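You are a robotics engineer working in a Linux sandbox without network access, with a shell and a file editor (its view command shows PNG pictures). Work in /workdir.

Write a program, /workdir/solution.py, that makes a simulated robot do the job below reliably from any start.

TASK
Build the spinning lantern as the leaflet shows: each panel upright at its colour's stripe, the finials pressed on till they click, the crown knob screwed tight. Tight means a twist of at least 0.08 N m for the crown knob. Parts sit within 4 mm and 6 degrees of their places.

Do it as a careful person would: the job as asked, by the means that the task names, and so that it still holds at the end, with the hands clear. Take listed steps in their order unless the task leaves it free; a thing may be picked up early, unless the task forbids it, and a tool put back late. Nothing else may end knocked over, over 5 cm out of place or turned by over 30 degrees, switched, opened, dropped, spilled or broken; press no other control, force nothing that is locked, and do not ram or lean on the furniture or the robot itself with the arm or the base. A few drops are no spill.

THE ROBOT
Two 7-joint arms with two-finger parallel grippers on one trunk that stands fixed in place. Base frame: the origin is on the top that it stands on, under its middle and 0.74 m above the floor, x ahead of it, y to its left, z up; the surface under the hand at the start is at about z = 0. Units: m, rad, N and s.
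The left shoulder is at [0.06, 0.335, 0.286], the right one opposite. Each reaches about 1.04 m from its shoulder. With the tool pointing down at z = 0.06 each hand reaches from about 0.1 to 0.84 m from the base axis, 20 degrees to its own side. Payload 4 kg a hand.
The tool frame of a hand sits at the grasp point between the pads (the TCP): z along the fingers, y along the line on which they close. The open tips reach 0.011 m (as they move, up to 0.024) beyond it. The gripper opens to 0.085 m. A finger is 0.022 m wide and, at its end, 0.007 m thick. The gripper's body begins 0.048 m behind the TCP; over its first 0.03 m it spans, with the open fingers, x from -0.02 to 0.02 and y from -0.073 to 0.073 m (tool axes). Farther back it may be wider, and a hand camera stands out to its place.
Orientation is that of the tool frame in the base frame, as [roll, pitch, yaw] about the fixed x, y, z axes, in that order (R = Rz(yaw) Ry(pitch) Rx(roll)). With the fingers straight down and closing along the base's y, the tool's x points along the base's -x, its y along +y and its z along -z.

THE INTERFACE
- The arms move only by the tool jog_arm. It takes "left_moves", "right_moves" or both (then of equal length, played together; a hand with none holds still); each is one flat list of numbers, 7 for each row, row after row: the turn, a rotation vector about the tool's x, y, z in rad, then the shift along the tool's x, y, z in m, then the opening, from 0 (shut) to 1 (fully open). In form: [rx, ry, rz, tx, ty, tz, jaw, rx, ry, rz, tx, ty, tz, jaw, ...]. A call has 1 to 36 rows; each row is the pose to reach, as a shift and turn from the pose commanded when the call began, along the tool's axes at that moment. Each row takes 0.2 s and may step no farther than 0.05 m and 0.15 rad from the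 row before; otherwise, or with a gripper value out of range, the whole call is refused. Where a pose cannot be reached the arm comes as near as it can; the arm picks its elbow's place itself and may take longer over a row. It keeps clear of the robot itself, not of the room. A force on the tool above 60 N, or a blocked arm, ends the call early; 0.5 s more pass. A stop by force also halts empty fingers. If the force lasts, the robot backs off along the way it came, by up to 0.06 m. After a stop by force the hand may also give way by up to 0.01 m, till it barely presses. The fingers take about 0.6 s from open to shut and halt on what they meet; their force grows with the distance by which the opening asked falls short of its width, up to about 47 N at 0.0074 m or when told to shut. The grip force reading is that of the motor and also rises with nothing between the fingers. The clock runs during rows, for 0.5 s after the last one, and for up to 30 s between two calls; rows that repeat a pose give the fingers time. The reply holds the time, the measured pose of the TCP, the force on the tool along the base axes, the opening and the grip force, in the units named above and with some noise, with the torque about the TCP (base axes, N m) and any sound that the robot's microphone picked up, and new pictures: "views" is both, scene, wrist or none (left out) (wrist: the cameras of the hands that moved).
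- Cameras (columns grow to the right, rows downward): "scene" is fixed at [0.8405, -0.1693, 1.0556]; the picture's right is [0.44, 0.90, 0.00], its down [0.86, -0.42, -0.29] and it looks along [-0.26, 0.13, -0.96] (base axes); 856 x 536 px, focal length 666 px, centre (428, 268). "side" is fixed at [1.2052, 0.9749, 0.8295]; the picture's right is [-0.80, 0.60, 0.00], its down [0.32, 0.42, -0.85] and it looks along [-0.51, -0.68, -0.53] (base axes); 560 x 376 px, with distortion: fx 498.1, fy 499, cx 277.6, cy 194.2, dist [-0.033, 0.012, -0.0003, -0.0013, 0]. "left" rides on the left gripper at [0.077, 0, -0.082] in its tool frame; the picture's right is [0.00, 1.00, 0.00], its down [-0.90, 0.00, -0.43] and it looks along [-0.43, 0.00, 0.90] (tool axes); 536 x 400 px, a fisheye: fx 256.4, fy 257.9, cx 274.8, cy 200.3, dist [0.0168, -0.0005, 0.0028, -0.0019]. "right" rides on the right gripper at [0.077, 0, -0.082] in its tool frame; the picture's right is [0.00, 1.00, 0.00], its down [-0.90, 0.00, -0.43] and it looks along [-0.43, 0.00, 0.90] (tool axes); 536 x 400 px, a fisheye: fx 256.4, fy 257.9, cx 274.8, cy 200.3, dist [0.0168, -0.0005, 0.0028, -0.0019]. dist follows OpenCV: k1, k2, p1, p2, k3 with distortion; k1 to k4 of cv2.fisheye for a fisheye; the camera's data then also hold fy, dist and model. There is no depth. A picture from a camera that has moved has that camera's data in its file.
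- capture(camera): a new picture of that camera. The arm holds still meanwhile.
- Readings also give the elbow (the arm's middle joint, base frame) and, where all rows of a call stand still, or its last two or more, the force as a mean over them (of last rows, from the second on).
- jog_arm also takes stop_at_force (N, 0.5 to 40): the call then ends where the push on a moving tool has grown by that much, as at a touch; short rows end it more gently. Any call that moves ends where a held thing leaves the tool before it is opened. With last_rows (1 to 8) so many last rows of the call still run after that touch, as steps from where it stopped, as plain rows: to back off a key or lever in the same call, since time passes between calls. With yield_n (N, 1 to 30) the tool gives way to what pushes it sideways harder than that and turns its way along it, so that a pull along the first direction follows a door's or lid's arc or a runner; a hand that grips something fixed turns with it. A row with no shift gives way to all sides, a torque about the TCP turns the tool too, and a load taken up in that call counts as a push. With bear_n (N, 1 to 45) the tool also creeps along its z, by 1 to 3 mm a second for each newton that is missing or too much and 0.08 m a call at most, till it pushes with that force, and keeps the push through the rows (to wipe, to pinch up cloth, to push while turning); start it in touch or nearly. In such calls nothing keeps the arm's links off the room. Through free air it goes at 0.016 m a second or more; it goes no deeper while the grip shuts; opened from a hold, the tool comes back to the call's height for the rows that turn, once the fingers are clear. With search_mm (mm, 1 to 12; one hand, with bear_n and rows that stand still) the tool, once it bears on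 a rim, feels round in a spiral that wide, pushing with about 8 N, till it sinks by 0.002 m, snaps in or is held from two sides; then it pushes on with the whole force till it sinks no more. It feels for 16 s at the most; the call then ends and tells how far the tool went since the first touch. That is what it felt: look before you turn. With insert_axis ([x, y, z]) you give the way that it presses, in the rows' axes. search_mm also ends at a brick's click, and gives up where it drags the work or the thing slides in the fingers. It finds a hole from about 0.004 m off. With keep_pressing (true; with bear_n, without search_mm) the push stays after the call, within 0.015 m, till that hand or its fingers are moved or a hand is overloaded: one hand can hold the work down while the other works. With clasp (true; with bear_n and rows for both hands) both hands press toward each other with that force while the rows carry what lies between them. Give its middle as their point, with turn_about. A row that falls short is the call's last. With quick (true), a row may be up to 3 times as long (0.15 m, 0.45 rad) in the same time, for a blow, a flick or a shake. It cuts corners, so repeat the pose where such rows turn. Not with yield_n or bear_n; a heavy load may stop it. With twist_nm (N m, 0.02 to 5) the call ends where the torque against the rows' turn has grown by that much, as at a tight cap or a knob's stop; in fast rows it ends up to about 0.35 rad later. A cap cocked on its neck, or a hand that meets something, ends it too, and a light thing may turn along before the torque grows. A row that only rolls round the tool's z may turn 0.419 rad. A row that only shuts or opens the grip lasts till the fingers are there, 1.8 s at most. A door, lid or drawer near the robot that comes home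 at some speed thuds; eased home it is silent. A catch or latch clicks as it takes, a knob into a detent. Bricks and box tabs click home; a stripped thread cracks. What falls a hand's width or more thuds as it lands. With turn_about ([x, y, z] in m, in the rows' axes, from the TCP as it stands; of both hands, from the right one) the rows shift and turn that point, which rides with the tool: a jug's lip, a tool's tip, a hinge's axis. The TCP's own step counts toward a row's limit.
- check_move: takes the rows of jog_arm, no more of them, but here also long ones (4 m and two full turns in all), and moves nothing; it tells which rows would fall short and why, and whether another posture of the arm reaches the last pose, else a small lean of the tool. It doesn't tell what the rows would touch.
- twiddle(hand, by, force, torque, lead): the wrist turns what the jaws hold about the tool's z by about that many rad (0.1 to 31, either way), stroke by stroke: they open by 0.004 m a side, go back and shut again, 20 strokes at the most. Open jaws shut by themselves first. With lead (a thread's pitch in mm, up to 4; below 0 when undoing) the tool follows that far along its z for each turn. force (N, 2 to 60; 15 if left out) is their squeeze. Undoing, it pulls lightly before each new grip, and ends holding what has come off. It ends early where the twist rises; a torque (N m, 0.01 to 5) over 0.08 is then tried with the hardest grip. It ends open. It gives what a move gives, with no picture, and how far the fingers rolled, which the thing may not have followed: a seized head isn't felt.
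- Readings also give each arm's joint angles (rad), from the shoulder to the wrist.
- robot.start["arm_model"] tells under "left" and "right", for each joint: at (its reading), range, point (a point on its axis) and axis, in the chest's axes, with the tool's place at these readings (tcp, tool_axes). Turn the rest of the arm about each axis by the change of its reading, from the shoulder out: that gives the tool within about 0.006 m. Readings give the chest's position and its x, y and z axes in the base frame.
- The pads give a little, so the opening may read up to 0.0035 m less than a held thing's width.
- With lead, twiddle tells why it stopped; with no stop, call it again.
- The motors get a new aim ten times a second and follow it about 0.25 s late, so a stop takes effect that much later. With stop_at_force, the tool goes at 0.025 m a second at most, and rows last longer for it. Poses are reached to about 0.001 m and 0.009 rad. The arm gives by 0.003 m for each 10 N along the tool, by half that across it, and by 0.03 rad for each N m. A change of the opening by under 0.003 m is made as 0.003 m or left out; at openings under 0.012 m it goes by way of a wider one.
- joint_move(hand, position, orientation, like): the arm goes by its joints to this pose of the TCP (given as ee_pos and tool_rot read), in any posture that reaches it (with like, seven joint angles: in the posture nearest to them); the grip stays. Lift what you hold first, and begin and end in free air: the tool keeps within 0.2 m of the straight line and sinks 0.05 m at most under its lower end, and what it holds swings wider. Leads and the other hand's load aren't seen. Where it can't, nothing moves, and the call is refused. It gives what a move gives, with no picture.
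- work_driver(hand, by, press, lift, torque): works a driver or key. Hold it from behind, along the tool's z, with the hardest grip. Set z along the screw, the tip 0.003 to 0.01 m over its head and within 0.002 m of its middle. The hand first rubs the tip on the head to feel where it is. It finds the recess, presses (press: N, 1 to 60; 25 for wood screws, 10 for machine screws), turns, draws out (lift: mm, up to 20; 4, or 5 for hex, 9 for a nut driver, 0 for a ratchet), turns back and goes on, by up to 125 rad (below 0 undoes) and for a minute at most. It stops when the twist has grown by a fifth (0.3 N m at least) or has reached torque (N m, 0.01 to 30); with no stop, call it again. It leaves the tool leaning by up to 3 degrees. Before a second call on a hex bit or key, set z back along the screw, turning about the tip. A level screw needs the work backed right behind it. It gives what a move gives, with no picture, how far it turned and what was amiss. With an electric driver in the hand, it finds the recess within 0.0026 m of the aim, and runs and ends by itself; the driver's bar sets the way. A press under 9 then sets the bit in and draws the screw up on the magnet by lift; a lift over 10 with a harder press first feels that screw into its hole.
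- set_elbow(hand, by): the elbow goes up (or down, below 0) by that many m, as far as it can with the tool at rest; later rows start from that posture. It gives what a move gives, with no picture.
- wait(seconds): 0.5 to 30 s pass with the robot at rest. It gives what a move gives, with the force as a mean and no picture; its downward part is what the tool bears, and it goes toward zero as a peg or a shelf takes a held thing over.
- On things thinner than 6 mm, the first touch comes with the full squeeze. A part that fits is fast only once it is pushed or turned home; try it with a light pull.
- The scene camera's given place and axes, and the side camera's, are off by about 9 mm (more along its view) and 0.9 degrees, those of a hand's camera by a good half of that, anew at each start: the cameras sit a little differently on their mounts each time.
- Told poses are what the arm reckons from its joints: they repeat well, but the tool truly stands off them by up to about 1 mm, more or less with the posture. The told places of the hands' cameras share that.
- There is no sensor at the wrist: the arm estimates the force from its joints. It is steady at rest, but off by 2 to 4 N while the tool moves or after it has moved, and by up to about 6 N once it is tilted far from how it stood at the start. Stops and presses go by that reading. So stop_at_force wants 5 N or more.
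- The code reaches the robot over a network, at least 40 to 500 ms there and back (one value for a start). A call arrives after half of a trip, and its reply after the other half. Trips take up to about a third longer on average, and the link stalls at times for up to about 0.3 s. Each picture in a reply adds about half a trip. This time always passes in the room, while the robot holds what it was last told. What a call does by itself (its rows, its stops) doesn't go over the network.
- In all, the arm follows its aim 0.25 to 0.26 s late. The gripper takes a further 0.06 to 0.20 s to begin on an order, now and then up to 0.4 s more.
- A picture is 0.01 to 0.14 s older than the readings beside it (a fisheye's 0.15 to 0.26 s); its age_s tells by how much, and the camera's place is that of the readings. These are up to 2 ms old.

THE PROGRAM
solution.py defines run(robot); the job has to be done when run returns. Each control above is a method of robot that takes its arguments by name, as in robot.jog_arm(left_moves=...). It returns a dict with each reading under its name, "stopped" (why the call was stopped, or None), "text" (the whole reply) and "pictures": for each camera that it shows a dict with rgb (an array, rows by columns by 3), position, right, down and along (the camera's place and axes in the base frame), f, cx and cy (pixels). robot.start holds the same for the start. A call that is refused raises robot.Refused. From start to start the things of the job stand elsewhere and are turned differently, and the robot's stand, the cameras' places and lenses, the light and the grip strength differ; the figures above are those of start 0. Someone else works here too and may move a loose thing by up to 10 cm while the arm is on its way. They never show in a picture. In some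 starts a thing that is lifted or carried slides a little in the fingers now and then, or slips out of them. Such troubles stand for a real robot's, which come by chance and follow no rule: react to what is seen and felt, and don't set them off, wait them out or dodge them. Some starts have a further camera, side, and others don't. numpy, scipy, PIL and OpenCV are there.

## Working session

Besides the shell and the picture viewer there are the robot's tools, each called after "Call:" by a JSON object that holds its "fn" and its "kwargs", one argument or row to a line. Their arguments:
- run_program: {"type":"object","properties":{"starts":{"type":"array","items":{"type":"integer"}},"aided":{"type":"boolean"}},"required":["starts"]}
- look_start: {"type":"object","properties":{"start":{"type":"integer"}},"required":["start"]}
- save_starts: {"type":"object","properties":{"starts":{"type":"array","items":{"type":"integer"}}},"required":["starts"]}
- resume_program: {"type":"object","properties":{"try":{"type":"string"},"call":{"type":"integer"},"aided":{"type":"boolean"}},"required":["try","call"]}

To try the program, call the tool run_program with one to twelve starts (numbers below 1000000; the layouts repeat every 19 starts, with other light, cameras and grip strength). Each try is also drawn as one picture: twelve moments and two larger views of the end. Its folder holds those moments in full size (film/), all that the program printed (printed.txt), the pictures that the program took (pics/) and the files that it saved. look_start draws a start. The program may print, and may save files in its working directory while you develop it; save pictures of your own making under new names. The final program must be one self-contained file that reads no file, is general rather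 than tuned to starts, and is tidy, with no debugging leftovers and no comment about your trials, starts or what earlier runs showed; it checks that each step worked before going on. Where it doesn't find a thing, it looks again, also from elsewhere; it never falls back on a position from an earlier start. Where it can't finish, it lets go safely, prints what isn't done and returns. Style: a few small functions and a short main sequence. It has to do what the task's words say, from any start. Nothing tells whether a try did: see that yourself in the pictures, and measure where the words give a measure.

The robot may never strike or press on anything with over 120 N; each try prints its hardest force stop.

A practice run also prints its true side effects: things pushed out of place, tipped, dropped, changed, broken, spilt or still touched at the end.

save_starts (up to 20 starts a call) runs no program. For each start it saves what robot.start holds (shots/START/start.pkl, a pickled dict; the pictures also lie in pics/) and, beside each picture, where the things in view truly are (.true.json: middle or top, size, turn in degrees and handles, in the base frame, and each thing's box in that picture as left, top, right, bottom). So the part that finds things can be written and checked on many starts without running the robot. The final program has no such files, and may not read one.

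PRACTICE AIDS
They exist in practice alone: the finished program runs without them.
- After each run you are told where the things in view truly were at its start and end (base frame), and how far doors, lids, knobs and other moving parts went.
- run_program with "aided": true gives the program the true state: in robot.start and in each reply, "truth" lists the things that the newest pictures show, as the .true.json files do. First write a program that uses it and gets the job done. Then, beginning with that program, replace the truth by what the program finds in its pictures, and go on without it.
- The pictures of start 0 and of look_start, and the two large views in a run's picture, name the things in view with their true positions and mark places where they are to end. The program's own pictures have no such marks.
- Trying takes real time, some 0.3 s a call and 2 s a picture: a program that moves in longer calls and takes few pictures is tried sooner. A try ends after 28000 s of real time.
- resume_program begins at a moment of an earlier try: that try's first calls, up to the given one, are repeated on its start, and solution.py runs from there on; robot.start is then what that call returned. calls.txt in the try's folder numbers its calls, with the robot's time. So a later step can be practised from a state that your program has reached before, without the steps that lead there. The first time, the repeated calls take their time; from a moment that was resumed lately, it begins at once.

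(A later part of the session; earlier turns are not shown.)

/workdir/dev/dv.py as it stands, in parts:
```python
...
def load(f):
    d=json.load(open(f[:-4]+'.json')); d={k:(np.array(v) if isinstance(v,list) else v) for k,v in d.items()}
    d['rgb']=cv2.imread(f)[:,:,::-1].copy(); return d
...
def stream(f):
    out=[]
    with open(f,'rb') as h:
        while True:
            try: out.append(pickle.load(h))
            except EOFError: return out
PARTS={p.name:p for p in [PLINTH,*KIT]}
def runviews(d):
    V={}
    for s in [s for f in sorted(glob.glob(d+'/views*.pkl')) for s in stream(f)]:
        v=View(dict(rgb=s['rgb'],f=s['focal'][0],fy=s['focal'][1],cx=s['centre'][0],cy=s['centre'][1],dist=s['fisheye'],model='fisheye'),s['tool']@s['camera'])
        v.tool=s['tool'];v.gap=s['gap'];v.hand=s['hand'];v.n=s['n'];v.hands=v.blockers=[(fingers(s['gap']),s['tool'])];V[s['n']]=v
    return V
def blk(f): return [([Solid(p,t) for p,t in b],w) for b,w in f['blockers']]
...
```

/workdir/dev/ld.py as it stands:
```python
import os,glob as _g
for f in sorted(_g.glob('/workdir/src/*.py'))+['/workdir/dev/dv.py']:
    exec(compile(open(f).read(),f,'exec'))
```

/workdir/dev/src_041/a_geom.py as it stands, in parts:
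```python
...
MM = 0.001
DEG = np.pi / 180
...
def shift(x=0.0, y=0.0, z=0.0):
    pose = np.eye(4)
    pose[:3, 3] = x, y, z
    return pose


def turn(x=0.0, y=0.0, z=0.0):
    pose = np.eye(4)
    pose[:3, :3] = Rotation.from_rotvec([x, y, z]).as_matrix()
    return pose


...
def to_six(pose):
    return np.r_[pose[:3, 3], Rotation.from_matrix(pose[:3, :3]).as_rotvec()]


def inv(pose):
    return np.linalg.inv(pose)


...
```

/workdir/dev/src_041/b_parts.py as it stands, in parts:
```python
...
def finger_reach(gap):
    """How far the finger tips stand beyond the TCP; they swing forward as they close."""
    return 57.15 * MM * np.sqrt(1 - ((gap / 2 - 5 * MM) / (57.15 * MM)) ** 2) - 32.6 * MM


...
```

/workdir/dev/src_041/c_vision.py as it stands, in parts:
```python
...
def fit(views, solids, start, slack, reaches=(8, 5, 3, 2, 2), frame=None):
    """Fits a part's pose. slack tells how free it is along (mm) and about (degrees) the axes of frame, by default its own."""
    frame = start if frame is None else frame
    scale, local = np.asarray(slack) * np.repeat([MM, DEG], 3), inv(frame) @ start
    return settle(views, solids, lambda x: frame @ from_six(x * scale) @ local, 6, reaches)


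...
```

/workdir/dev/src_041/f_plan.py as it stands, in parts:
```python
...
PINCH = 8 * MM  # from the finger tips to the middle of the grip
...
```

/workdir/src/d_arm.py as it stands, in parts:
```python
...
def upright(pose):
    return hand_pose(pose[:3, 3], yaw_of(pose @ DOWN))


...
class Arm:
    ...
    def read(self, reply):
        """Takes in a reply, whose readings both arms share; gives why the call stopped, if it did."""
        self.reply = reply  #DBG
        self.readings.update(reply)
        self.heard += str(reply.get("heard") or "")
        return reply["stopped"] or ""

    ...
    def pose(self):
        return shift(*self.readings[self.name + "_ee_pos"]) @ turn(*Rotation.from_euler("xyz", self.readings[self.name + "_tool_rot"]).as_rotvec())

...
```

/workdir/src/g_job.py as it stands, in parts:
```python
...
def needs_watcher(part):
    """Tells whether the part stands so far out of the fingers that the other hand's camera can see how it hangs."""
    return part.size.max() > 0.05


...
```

```bash
cd /workdir; grep -E 'calibrated|found tea' runs/043_start127/log.txt; awk '/^STEP 1 /{f=1} f' runs/043_start127/log.txt | grep -E 'PICK|fit (sight|both|placed)|put back|stood|confirmed|found|STEP' | cut -c1-200;  awk '/^STEP 1 /{f=1} f' runs/043_start127/log.txt | grep -E 'fit load|change|height|stop_at_force' | sed -E -e 's/ *fit load tea light//' -e 's/ d \[[^]]*\] at.*//' -e 's/ *in hand change//' -e 's/.* F (\[[^]]*\]).*/F\1/' | paste - - - - | cut -c1-170 | head -40
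```

```text
calibrated right [567.5 110.3 0.0 | 0.0 0.0 165.0] 0.9508483336025338 [5.2 3.2 6.7 | -0.7 -0.3 0.1]
calibrated left [567.2 111.7 -0.0 | -0.0 0.0 165.1] 0.9356965922198139 [8.9 -2.6 -7.5 | 0.2 -0.0 -0.3]
found tea light [700.0 -277.7 6.3 | -2.3 23.8 -10.7] 0.93
found tea light [700.1 -210.4 5.5 | 0.5 24.0 4.7] 0.92
STEP 1 tea light call 97 cpu 31 wall 233
PICK tea light right cost 3.34 grip [-5.5 -5.5 36.0 | -58.0 140.0 15.5] open 42 own 1.0 hold [-5.5 -5.5 36.0 | -58.0 140.0 15.5] at [700.1 -210.4 6.1 | 0.5 24.0 4.7] goal [594.9 103.2 18.3 | -0.0 0.0 
  fit sight tea light v26 sup 0.88/85 d [-1.6 -1.3 -0.1 | -3.5 5.7 5.3] at [698.7 -211.8 6.6 | -2.0 29.5 10.7]
  fit both tea light v26 sup 0.80/184 d [-1.5 -1.0 -0.3 | -3.0 5.6 4.4] at [698.7 -211.6 6.4 | -1.7 29.4 9.7]
  ! put back
   stood at 2.3
PICK tea light right cost 5.57 grip [-7.1 -7.1 35.2 | -54.3 131.0 19.7] open 42 own 1.8 hold [-7.1 -7.1 35.2 | -54.3 131.0 19.7] at [698.7 -211.6 7.4 | -2.9 29.3 5.4] goal [593.7 101.8 17.8 | -0.0 -0.
  fit sight tea light v41 sup 0.78/86 d [1.5 2.7 0.9 | -1.2 -0.1 2.0] at [700.1 -208.7 7.3 | -3.5 29.2 7.6]
  fit both tea light v41 sup 0.78/86 d [1.5 2.7 0.8 | -1.3 -0.2 2.3] at [700.2 -208.7 7.3 | -3.6 29.2 8.0]
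  ! put back
   stood at -0.4
PICK tea light right cost 5.07 grip [-6.8 -3.9 36.0 | -161.1 -43.2 -43.2] open 42 own 1.3 hold [-6.8 -3.9 36.0 | -161.1 -43.2 -43.2] at [700.2 -208.7 7.3 | -4.2 29.1 5.7] goal [593.7 100.7 17.7 | -0.0
  fit sight tea light v56 sup 0.89/71 d [1.7 1.4 0.8 | -0.2 0.0 0.4] at [701.8 -207.1 7.1 | -4.3 29.1 6.2]
  fit both tea light v56 sup 0.90/71 d [1.7 1.3 0.6 | -0.5 0.0 0.8] at [701.8 -207.2 6.9 | -4.4 29.1 6.6]
  fit placed tea light v58 sup 0.60/70 d [-0.1 0.2 0.2 | -0.1 0.1 0.1] at [594.0 99.6 18.3 | -0.1 -0.1 164.1]
F[ 0.  -0.3  1.5]	 v27 sup 0.60/88	 [0.0 -0.0 0.1 | 0.1 -0.8 0.0]	F[ 1.1 -1.3  1.8]
   height 6.9 lateral [0.3302 0.7958]	 v28 sup 0.55/87	 [0.0 0.3 -0.4 | 0.0 -0.6 0.0]	F[0.6 0.4 1.5]
   height 4.7 lateral [-1.119   0.7517]	 v29 sup 0.34/86	 [-0.0 -0.4 -1.3 | 0.2 -0.5 0.0]	F[ 1.2 -0.9  2.8]
   height 4.5 lateral [0.6631 0.4867]	 v30 sup 0.29/84	 [-0.0 -0.5 -2.2 | 0.1 -0.2 0.0]	F[ 1.4 -0.8  2.9]
   height 4.3 lateral [-1.269  -0.0574]	 v31 sup 0.32/86	 [-0.0 -0.4 -1.8 | 0.1 -0.3 0.0]	F[ 0.3 -1.1  2.4]
   height 4.4 lateral [0.0189 0.9336]	 v32 sup 0.28/84	 [-0.0 -0.4 -2.1 | 0.1 -0.3 0.0]	F[2.2 0.5 2. ]
   height 4.4 lateral [-1.5225 -0.1148]	 v33 sup 0.27/84	 [-0.0 -0.1 -2.1 | 0.0 -0.3 0.0]	F[ 0.9 -1.4  2.5]
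   height 4.3 lateral [-0.967  0.92 ]	 v34 sup 0.29/86	 [-0.0 -0.3 -1.8 | 0.1 -0.3 0.0]	F[ 1.4 -1.1  2.6]
   height 4.6 lateral [ 0.4239 -0.3297]	 v35 sup 0.25/84	 [-0.0 -0.5 -2.3 | 0.1 -0.2 0.0]	F[ 0.1 -1.1  1.7]
   height 4.5 lateral [1.2618 1.0464]	 v36 sup 0.28/84	 [-0.0 -0.4 -2.3 | 0.1 -0.3 0.0]	F[2.4 0.8 1.6]
   height 4.1 lateral [-1.4508 -0.2069]	 v37 sup 0.27/84	 [-0.0 -0.3 -2.2 | 0.1 -0.3 0.0]	F[ 1.1 -0.8  0.9]
   height 7.9 lateral [0.6119 2.0319]	 v38 sup 0.35/85	 [-0.0 -0.4 -1.8 | 0.2 -0.5 0.0]	F[-0.1  1.1  2.2]
   height 5.9 lateral [-0.2781 -1.402 ]	 v39 sup 0.27/84	 [-0.0 -0.1 -0.6 | 0.0 -0.2 0.0]	F[ 0.6 -2.   2. ]
   height 4.0 lateral [-2.155   0.8515]	 v40 sup 0.31/86	 [0.0 0.0 0.3 | 0.1 -0.4 0.0]	F[1.2 0.5 2.2]
   height 5.9 lateral [ 0.9783 -0.8533]	F[0.3 0.3 3.3]	F[0.2 0.2 2.6]	 v42 sup 0.28/88
 [0.0 0.5 -0.3 | 0.1 -0.1 -0.0]	F[ 1.5 -0.6  1.8]	   height 4.6 lateral [-1.3357  0.9492]	 v43 sup 0.26/91
 [0.0 0.6 0.6 | 0.0 -0.0 -0.0]	F[ 3.2 -1.   0.7]	   height 4.9 lateral [-0.6472  0.6281]	 v44 sup 0.23/88
 [-0.0 0.5 0.4 | 0.1 -0.0 -0.0]	F[ 2.2 -0.6  1.4]	   height 5.3 lateral [1.1689 0.3193]	 v45 sup 0.24/88
 [-0.0 0.5 0.4 | 0.1 0.0 -0.0]	F[2.2 0.  1.6]	   height 4.7 lateral [-1.1081 -0.2413]	 v46 sup 0.21/88
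 [0.0 0.3 0.3 | 0.1 -0.0 0.0]	F[ 1.7 -0.6  1.5]	   height 4.8 lateral [0.0895 0.8161]	 v47 sup 0.24/89
 [0.0 0.3 0.4 | 0.0 -0.0 0.0]	F[ 0.9 -0.3  1.5]	   height 5.0 lateral [-0.5669 -0.3001]	 v48 sup 0.22/88
 [0.0 0.4 0.2 | 0.0 -0.0 -0.0]	F[ 1.5 -1.3  0.7]	   height 4.5 lateral [-0.919   1.2878]	 v49 sup 0.24/88
 [0.0 0.4 0.0 | 0.0 -0.0 -0.0]	F[ 2.4 -0.8  1.2]	   height 4.8 lateral [-0.1922 -0.6445]	 v50 sup 0.23/90
 [0.0 0.6 0.8 | 0.0 0.0 -0.0]	F[ 0.1 -2.   1.6]	   height 4.8 lateral [1.5406 0.7041]	 v51 sup 0.21/89
 [0.0 0.0 0.8 | -0.0 0.0 -0.0]	F[3.1 1.2 0.9]	   height 4.8 lateral [-1.5574 -0.5277]	 v52 sup 0.21/88
 [-0.0 0.1 0.2 | 0.0 0.0 -0.0]	F[ 0.7 -2.   1.6]	   height 8.1 lateral [0.07   1.6926]	 v53 sup 0.20/87
 [0.0 -0.4 0.5 | -0.0 -0.0 -0.0]	F[ 1.5 -0.3  2.3]	   height 4.1 lateral [-0.7247 -0.9384]	 v54 sup 0.18/87
 [0.0 -0.3 0.4 | 0.0 -0.0 0.0]	F[ 1.1 -0.6  1.9]	   height 4.0 lateral [-1.5646  0.9055]	 v55 sup 0.22/86
 [0.0 0.1 -0.7 | -0.0 0.1 0.0]	F[ 1.5 -0.1  1.8]	   height 4.4 lateral [ 1.5016 -0.8039]	F[ 1.5 -0.2  2.8]
F[0.2 0.7 2.2]	 v57 sup 0.50/74	 [-0.1 -0.2 5.8 | 0.1 -0.2 -0.0]	F[0.9 0.  0.4]
   height -0.5 lateral [-0.9427  0.5111]			
```

```bash
cd /workdir; sed -n 1,40p dev/show.py | cut -c1-200; python3 dev/show.py 480 3 43:127:26:both 43:127:27:load 43:127:29:load 43:127:57:load 43:127:58:placed 43:127:58:raw
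```

```text
# usage: show.py size cols run:start:view[:label] ...   (label 'raw' = whole picture)
exec(open('/workdir/dev/ld.py').read())
size,cols=int(sys.argv[1]),int(sys.argv[2]); ims=[]; C={}
for a in sys.argv[3:]:
    r,k,n,*lab=a.split(':'); d=rundir(r+':'+k)
    if d not in C: C[d]=runviews(d),(stream(d+'/fits.pkl') if os.path.exists(d+'/fits.pkl') else [])
    V,F=C[d]; v=V[int(n)]
    if lab==['raw']:
        im=cv2.resize(v.rgb.astype(np.uint8)[:,:,::-1],(size,size*400//536),interpolation=cv2.INTER_AREA); cv2.putText(im,a,(3,14),0,.45,(255,0,255),1); ims.append(im); continue
    for f in F:
        if f['n']==int(n) and (not lab or f['label']==lab[0]):
            v.blockers=blk(f); ims.append(overlay(v,[(PARTS[f['part']].solids,f['pose'])],size=size,pad=25,label=f"{k}:{n} {f['label']} {f['part']} {f['support']:.2f}"))
grid(ims,cols)
```

View /tmp/a.png

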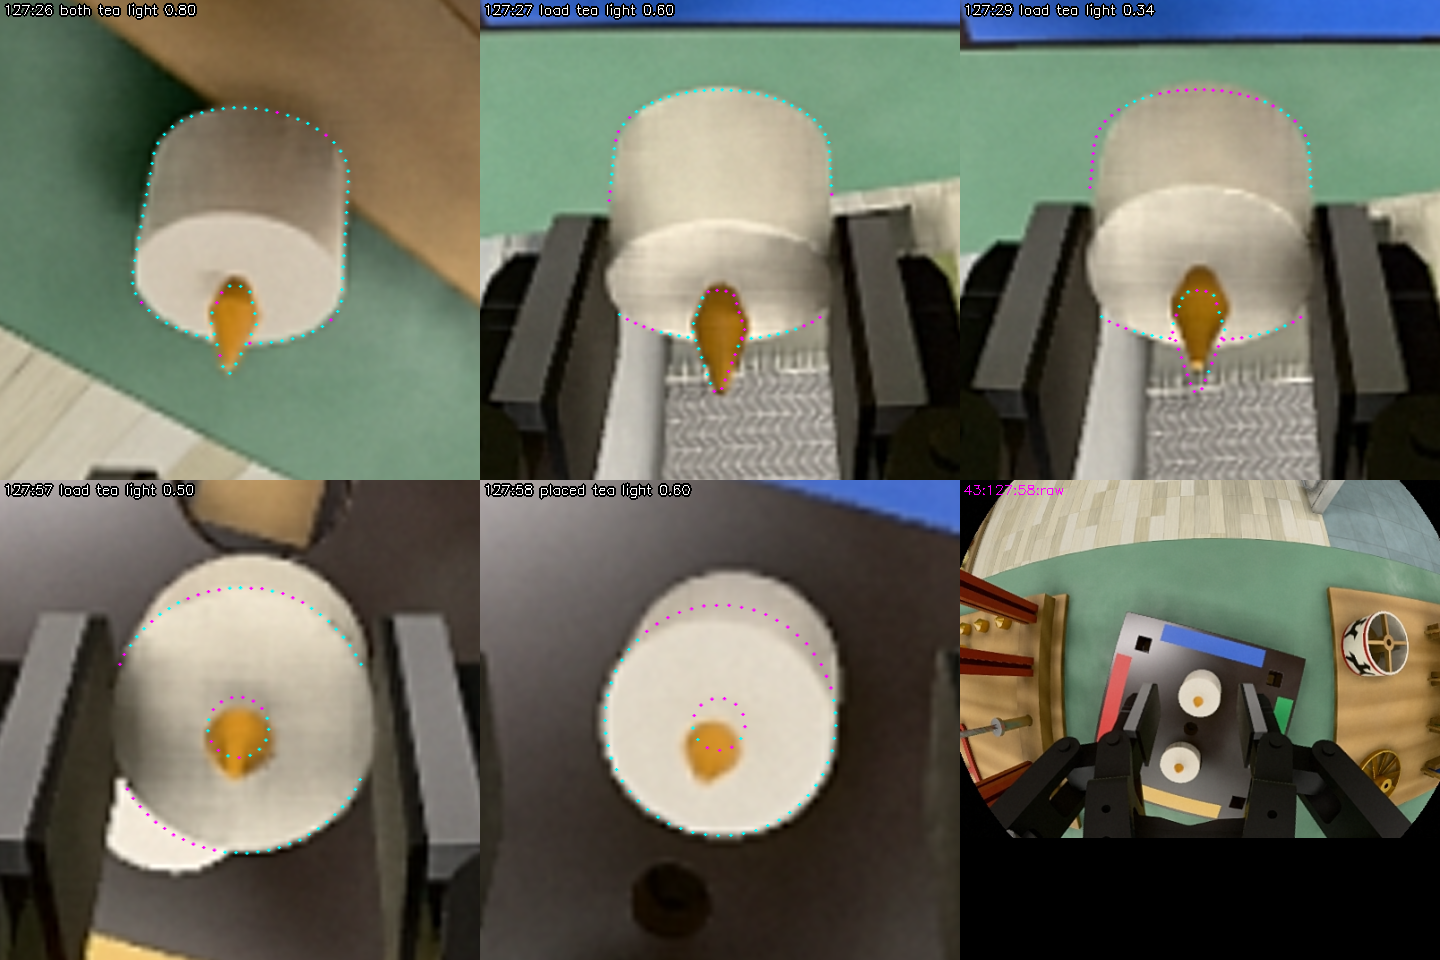

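```bash
cd /workdir; cat dev/ld.py | cut -c1-220 | head -50; cat > /tmp/q3.py <<'E'
exec(open('/workdir/dev/ld.py').read())
import glob,pickle
out=[]
for d in sorted(sum([glob.glob('/workdir/runs/%s_start*'%b) for b in sys.argv[2:]],[])):
    V=runviews(d); F=stream(d+'/fits.pkl')
    for f in F:
        part=PARTS[f['part']]
        if f['label']!='load' or needs_watcher(part): continue
        v=V[f['n']]; v.blockers=blk(f); pose=f['start']
        pads=upright(v.tool@shift(z=finger_reach(part.width)-PINCH)); slack=np.array((0.15,0.4,2,0.4,0.8,0.4))
        res={}
        for sw in (0,-7,7,-14,14,-21,21):
            fits=[fit([v],part.solids,pads@shift(z=dr)@turn(y=sw*DEG)@inv(pads)@pose,1.4*slack,(6,4,3),pads) for dr in np.arange(0,part.size[2]-part.tips,6*MM)[:3]]
            b=max(fits,key=lambda x:x.support); res[sw]=(b.support,to_six(inv(pads)@b.pose@inv(pose)@pads))
        out.append((d.split('/')[-1],f['n'],part.name,f['support'],res))
pickle.dump(out,open(sys.argv[1],'wb'))
E
(python3 /tmp/q3.py /tmp/q3a.pkl 043 040 033 & python3 /tmp/q3.py /tmp/q3b.pkl 029 026; wait) 2>&1 | tail
```

```text
import os,glob as _g
for f in sorted(_g.glob('/workdir/src/*.py'))+['/workdir/dev/dv.py']:
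    exec(compile(open(f).read(),f,'exec'))
```

```bash
cd /workdir; cat > /tmp/q4.py <<'E'
import pickle,numpy as np
R=pickle.load(open('/tmp/q3a.pkl','rb'))+pickle.load(open('/tmp/q3b.pkl','rb'))
print(len(R))
for name in ('tea light','finial','crown knob'):
    S=[r for r in R if r[2]==name and '127' not in r[0]]
    g=np.array([max(v[0] for k,v in r[4].items() if k)-r[4][0][0] for r in S])
    print(name,len(S),'base sup',np.percentile([r[4][0][0] for r in S],(0,5,50)).round(2),'gain',np.percentile(g,(50,80,90,95,99,100)).round(2))
for r in R:
    k=max(r[4],key=lambda k:r[4][k][0]); g=r[4][k][0]-r[4][0][0]
    if g>0.1 and ('127' not in r[0] or r[1]%4==1 or r[1]<30): print(r[0],r[1],r[2],'%.2f -> %.2f'%(r[4][0][0],r[4][k][0]),k,'z %.1f sw %.1f'%(r[4][k][1][2]*1e3,np.degrees(r[4][k][1][4])))
E
python3 /tmp/q4.py
```

```text
364
tea light 116 base sup [0.37 0.47 0.84] gain [-0.04  0.01  0.2   0.28  0.32  0.36]
finial 175 base sup [0.39 0.49 0.84] gain [-0.07  0.03  0.07  0.11  0.15  0.18]
crown knob 43 base sup [0.58 0.61 0.75] gain [-0.18 -0.11 -0.08 -0.07 -0.03 -0.01]
033_start104 100 finial 0.63 -> 0.80 -7 z 2.0 sw -7.5
033_start99 96 finial 0.46 -> 0.58 -7 z 2.7 sw -7.2
040_start107 95 finial 0.75 -> 0.88 -7 z 1.4 sw -7.3
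040_start109 101 finial 0.55 -> 0.73 -7 z 1.8 sw -7.1
040_start113 98 finial 0.71 -> 0.84 -7 z 0.9 sw -7.3
040_start118 91 finial 0.40 -> 0.50 21 z -1.8 sw 21.0
040_start118 99 finial 0.78 -> 0.89 -7 z 1.4 sw -6.9
043_start127 29 tea light 0.31 -> 0.56 -14 z 1.3 sw -13.8
043_start127 33 tea light 0.24 -> 0.56 -14 z 0.7 sw -13.4
043_start127 37 tea light 0.27 -> 0.55 -14 z 0.8 sw -13.8
043_start127 57 tea light 0.49 -> 0.73 7 z 1.7 sw 9.2
026_start67 99 finial 0.47 -> 0.62 -14 z 3.4 sw -14.0
026_start69 110 finial 0.78 -> 0.90 -7 z 1.1 sw -7.3
026_start72 20 tea light 0.51 -> 0.68 -7 z 0.3 sw -7.1
029_start84 24 tea light 0.58 -> 0.69 7 z -1.5 sw 6.3
029_start84 26 tea light 0.51 -> 0.80 -14 z 0.2 sw -14.0
029_start84 27 tea light 0.53 -> 0.82 -14 z -0.7 sw -14.0
029_start84 28 tea light 0.50 -> 0.76 -14 z -0.8 sw -14.5
029_start84 29 tea light 0.46 -> 0.77 -21 z -0.1 sw -20.6
029_start84 30 tea light 0.49 -> 0.76 -14 z -0.7 sw -14.4
029_start84 31 tea light 0.46 -> 0.75 -21 z -0.2 sw -20.5
029_start84 32 tea light 0.49 -> 0.79 -14 z -0.8 sw -14.5
029_start84 33 tea light 0.51 -> 0.76 -14 z -1.0 sw -14.2
029_start84 34 tea light 0.49 -> 0.77 -14 z -0.8 sw -14.2
029_start84 35 tea light 0.46 -> 0.82 -21 z -0.4 sw -20.7
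029_start84 36 tea light 0.50 -> 0.74 -14 z -1.0 sw -14.4
029_start84 37 tea light 0.49 -> 0.82 -21 z -0.2 sw -20.5
029_start84 110 finial 0.78 -> 0.89 -7 z 2.4 sw -7.3
029_start88 95 finial 0.78 -> 0.92 -7 z 1.8 sw -7.3
```

```bash
cd /workdir; ls; wc -l src/*; cat dev/build.sh; cat /tmp/ed.py
```

```text
__pycache__
dev
pics
runs
shots
solution.py
src
start0
  134 src/a_geom.py
   71 src/b_parts.py
  174 src/c_vision.py
  214 src/c_zfind.py
  174 src/d_arm.py
  283 src/e_bench.py
  283 src/f_plan.py
  531 src/g_job.py
 1864 total
#!/bin/bash
# usage: build.sh [extra files appended] ; build.sh final
cd /workdir
if [ "$1" = final ]; then cat src/*.py | grep -v '#DBG$' > solution.py; else cat src/*.py "$@" > solution.py; fi
python3 -m py_compile solution.py && wc -l solution.py
def sub(f,a,b,n=1):
    f='/workdir/'+f; s=open(f).read(); assert s.count(a)>=1,(f,a); assert n!=1 or s.count(a)==1,(f,a,s.count(a)); open(f,'w').write(s.replace(a,b))
def between(f,a,b,new):
    f='/workdir/'+f; s=open(f).read(); i=s.index(a); j=s.index(b,i+1) if b else len(s); open(f,'w').write(s[:i]+new+s[j:])
```

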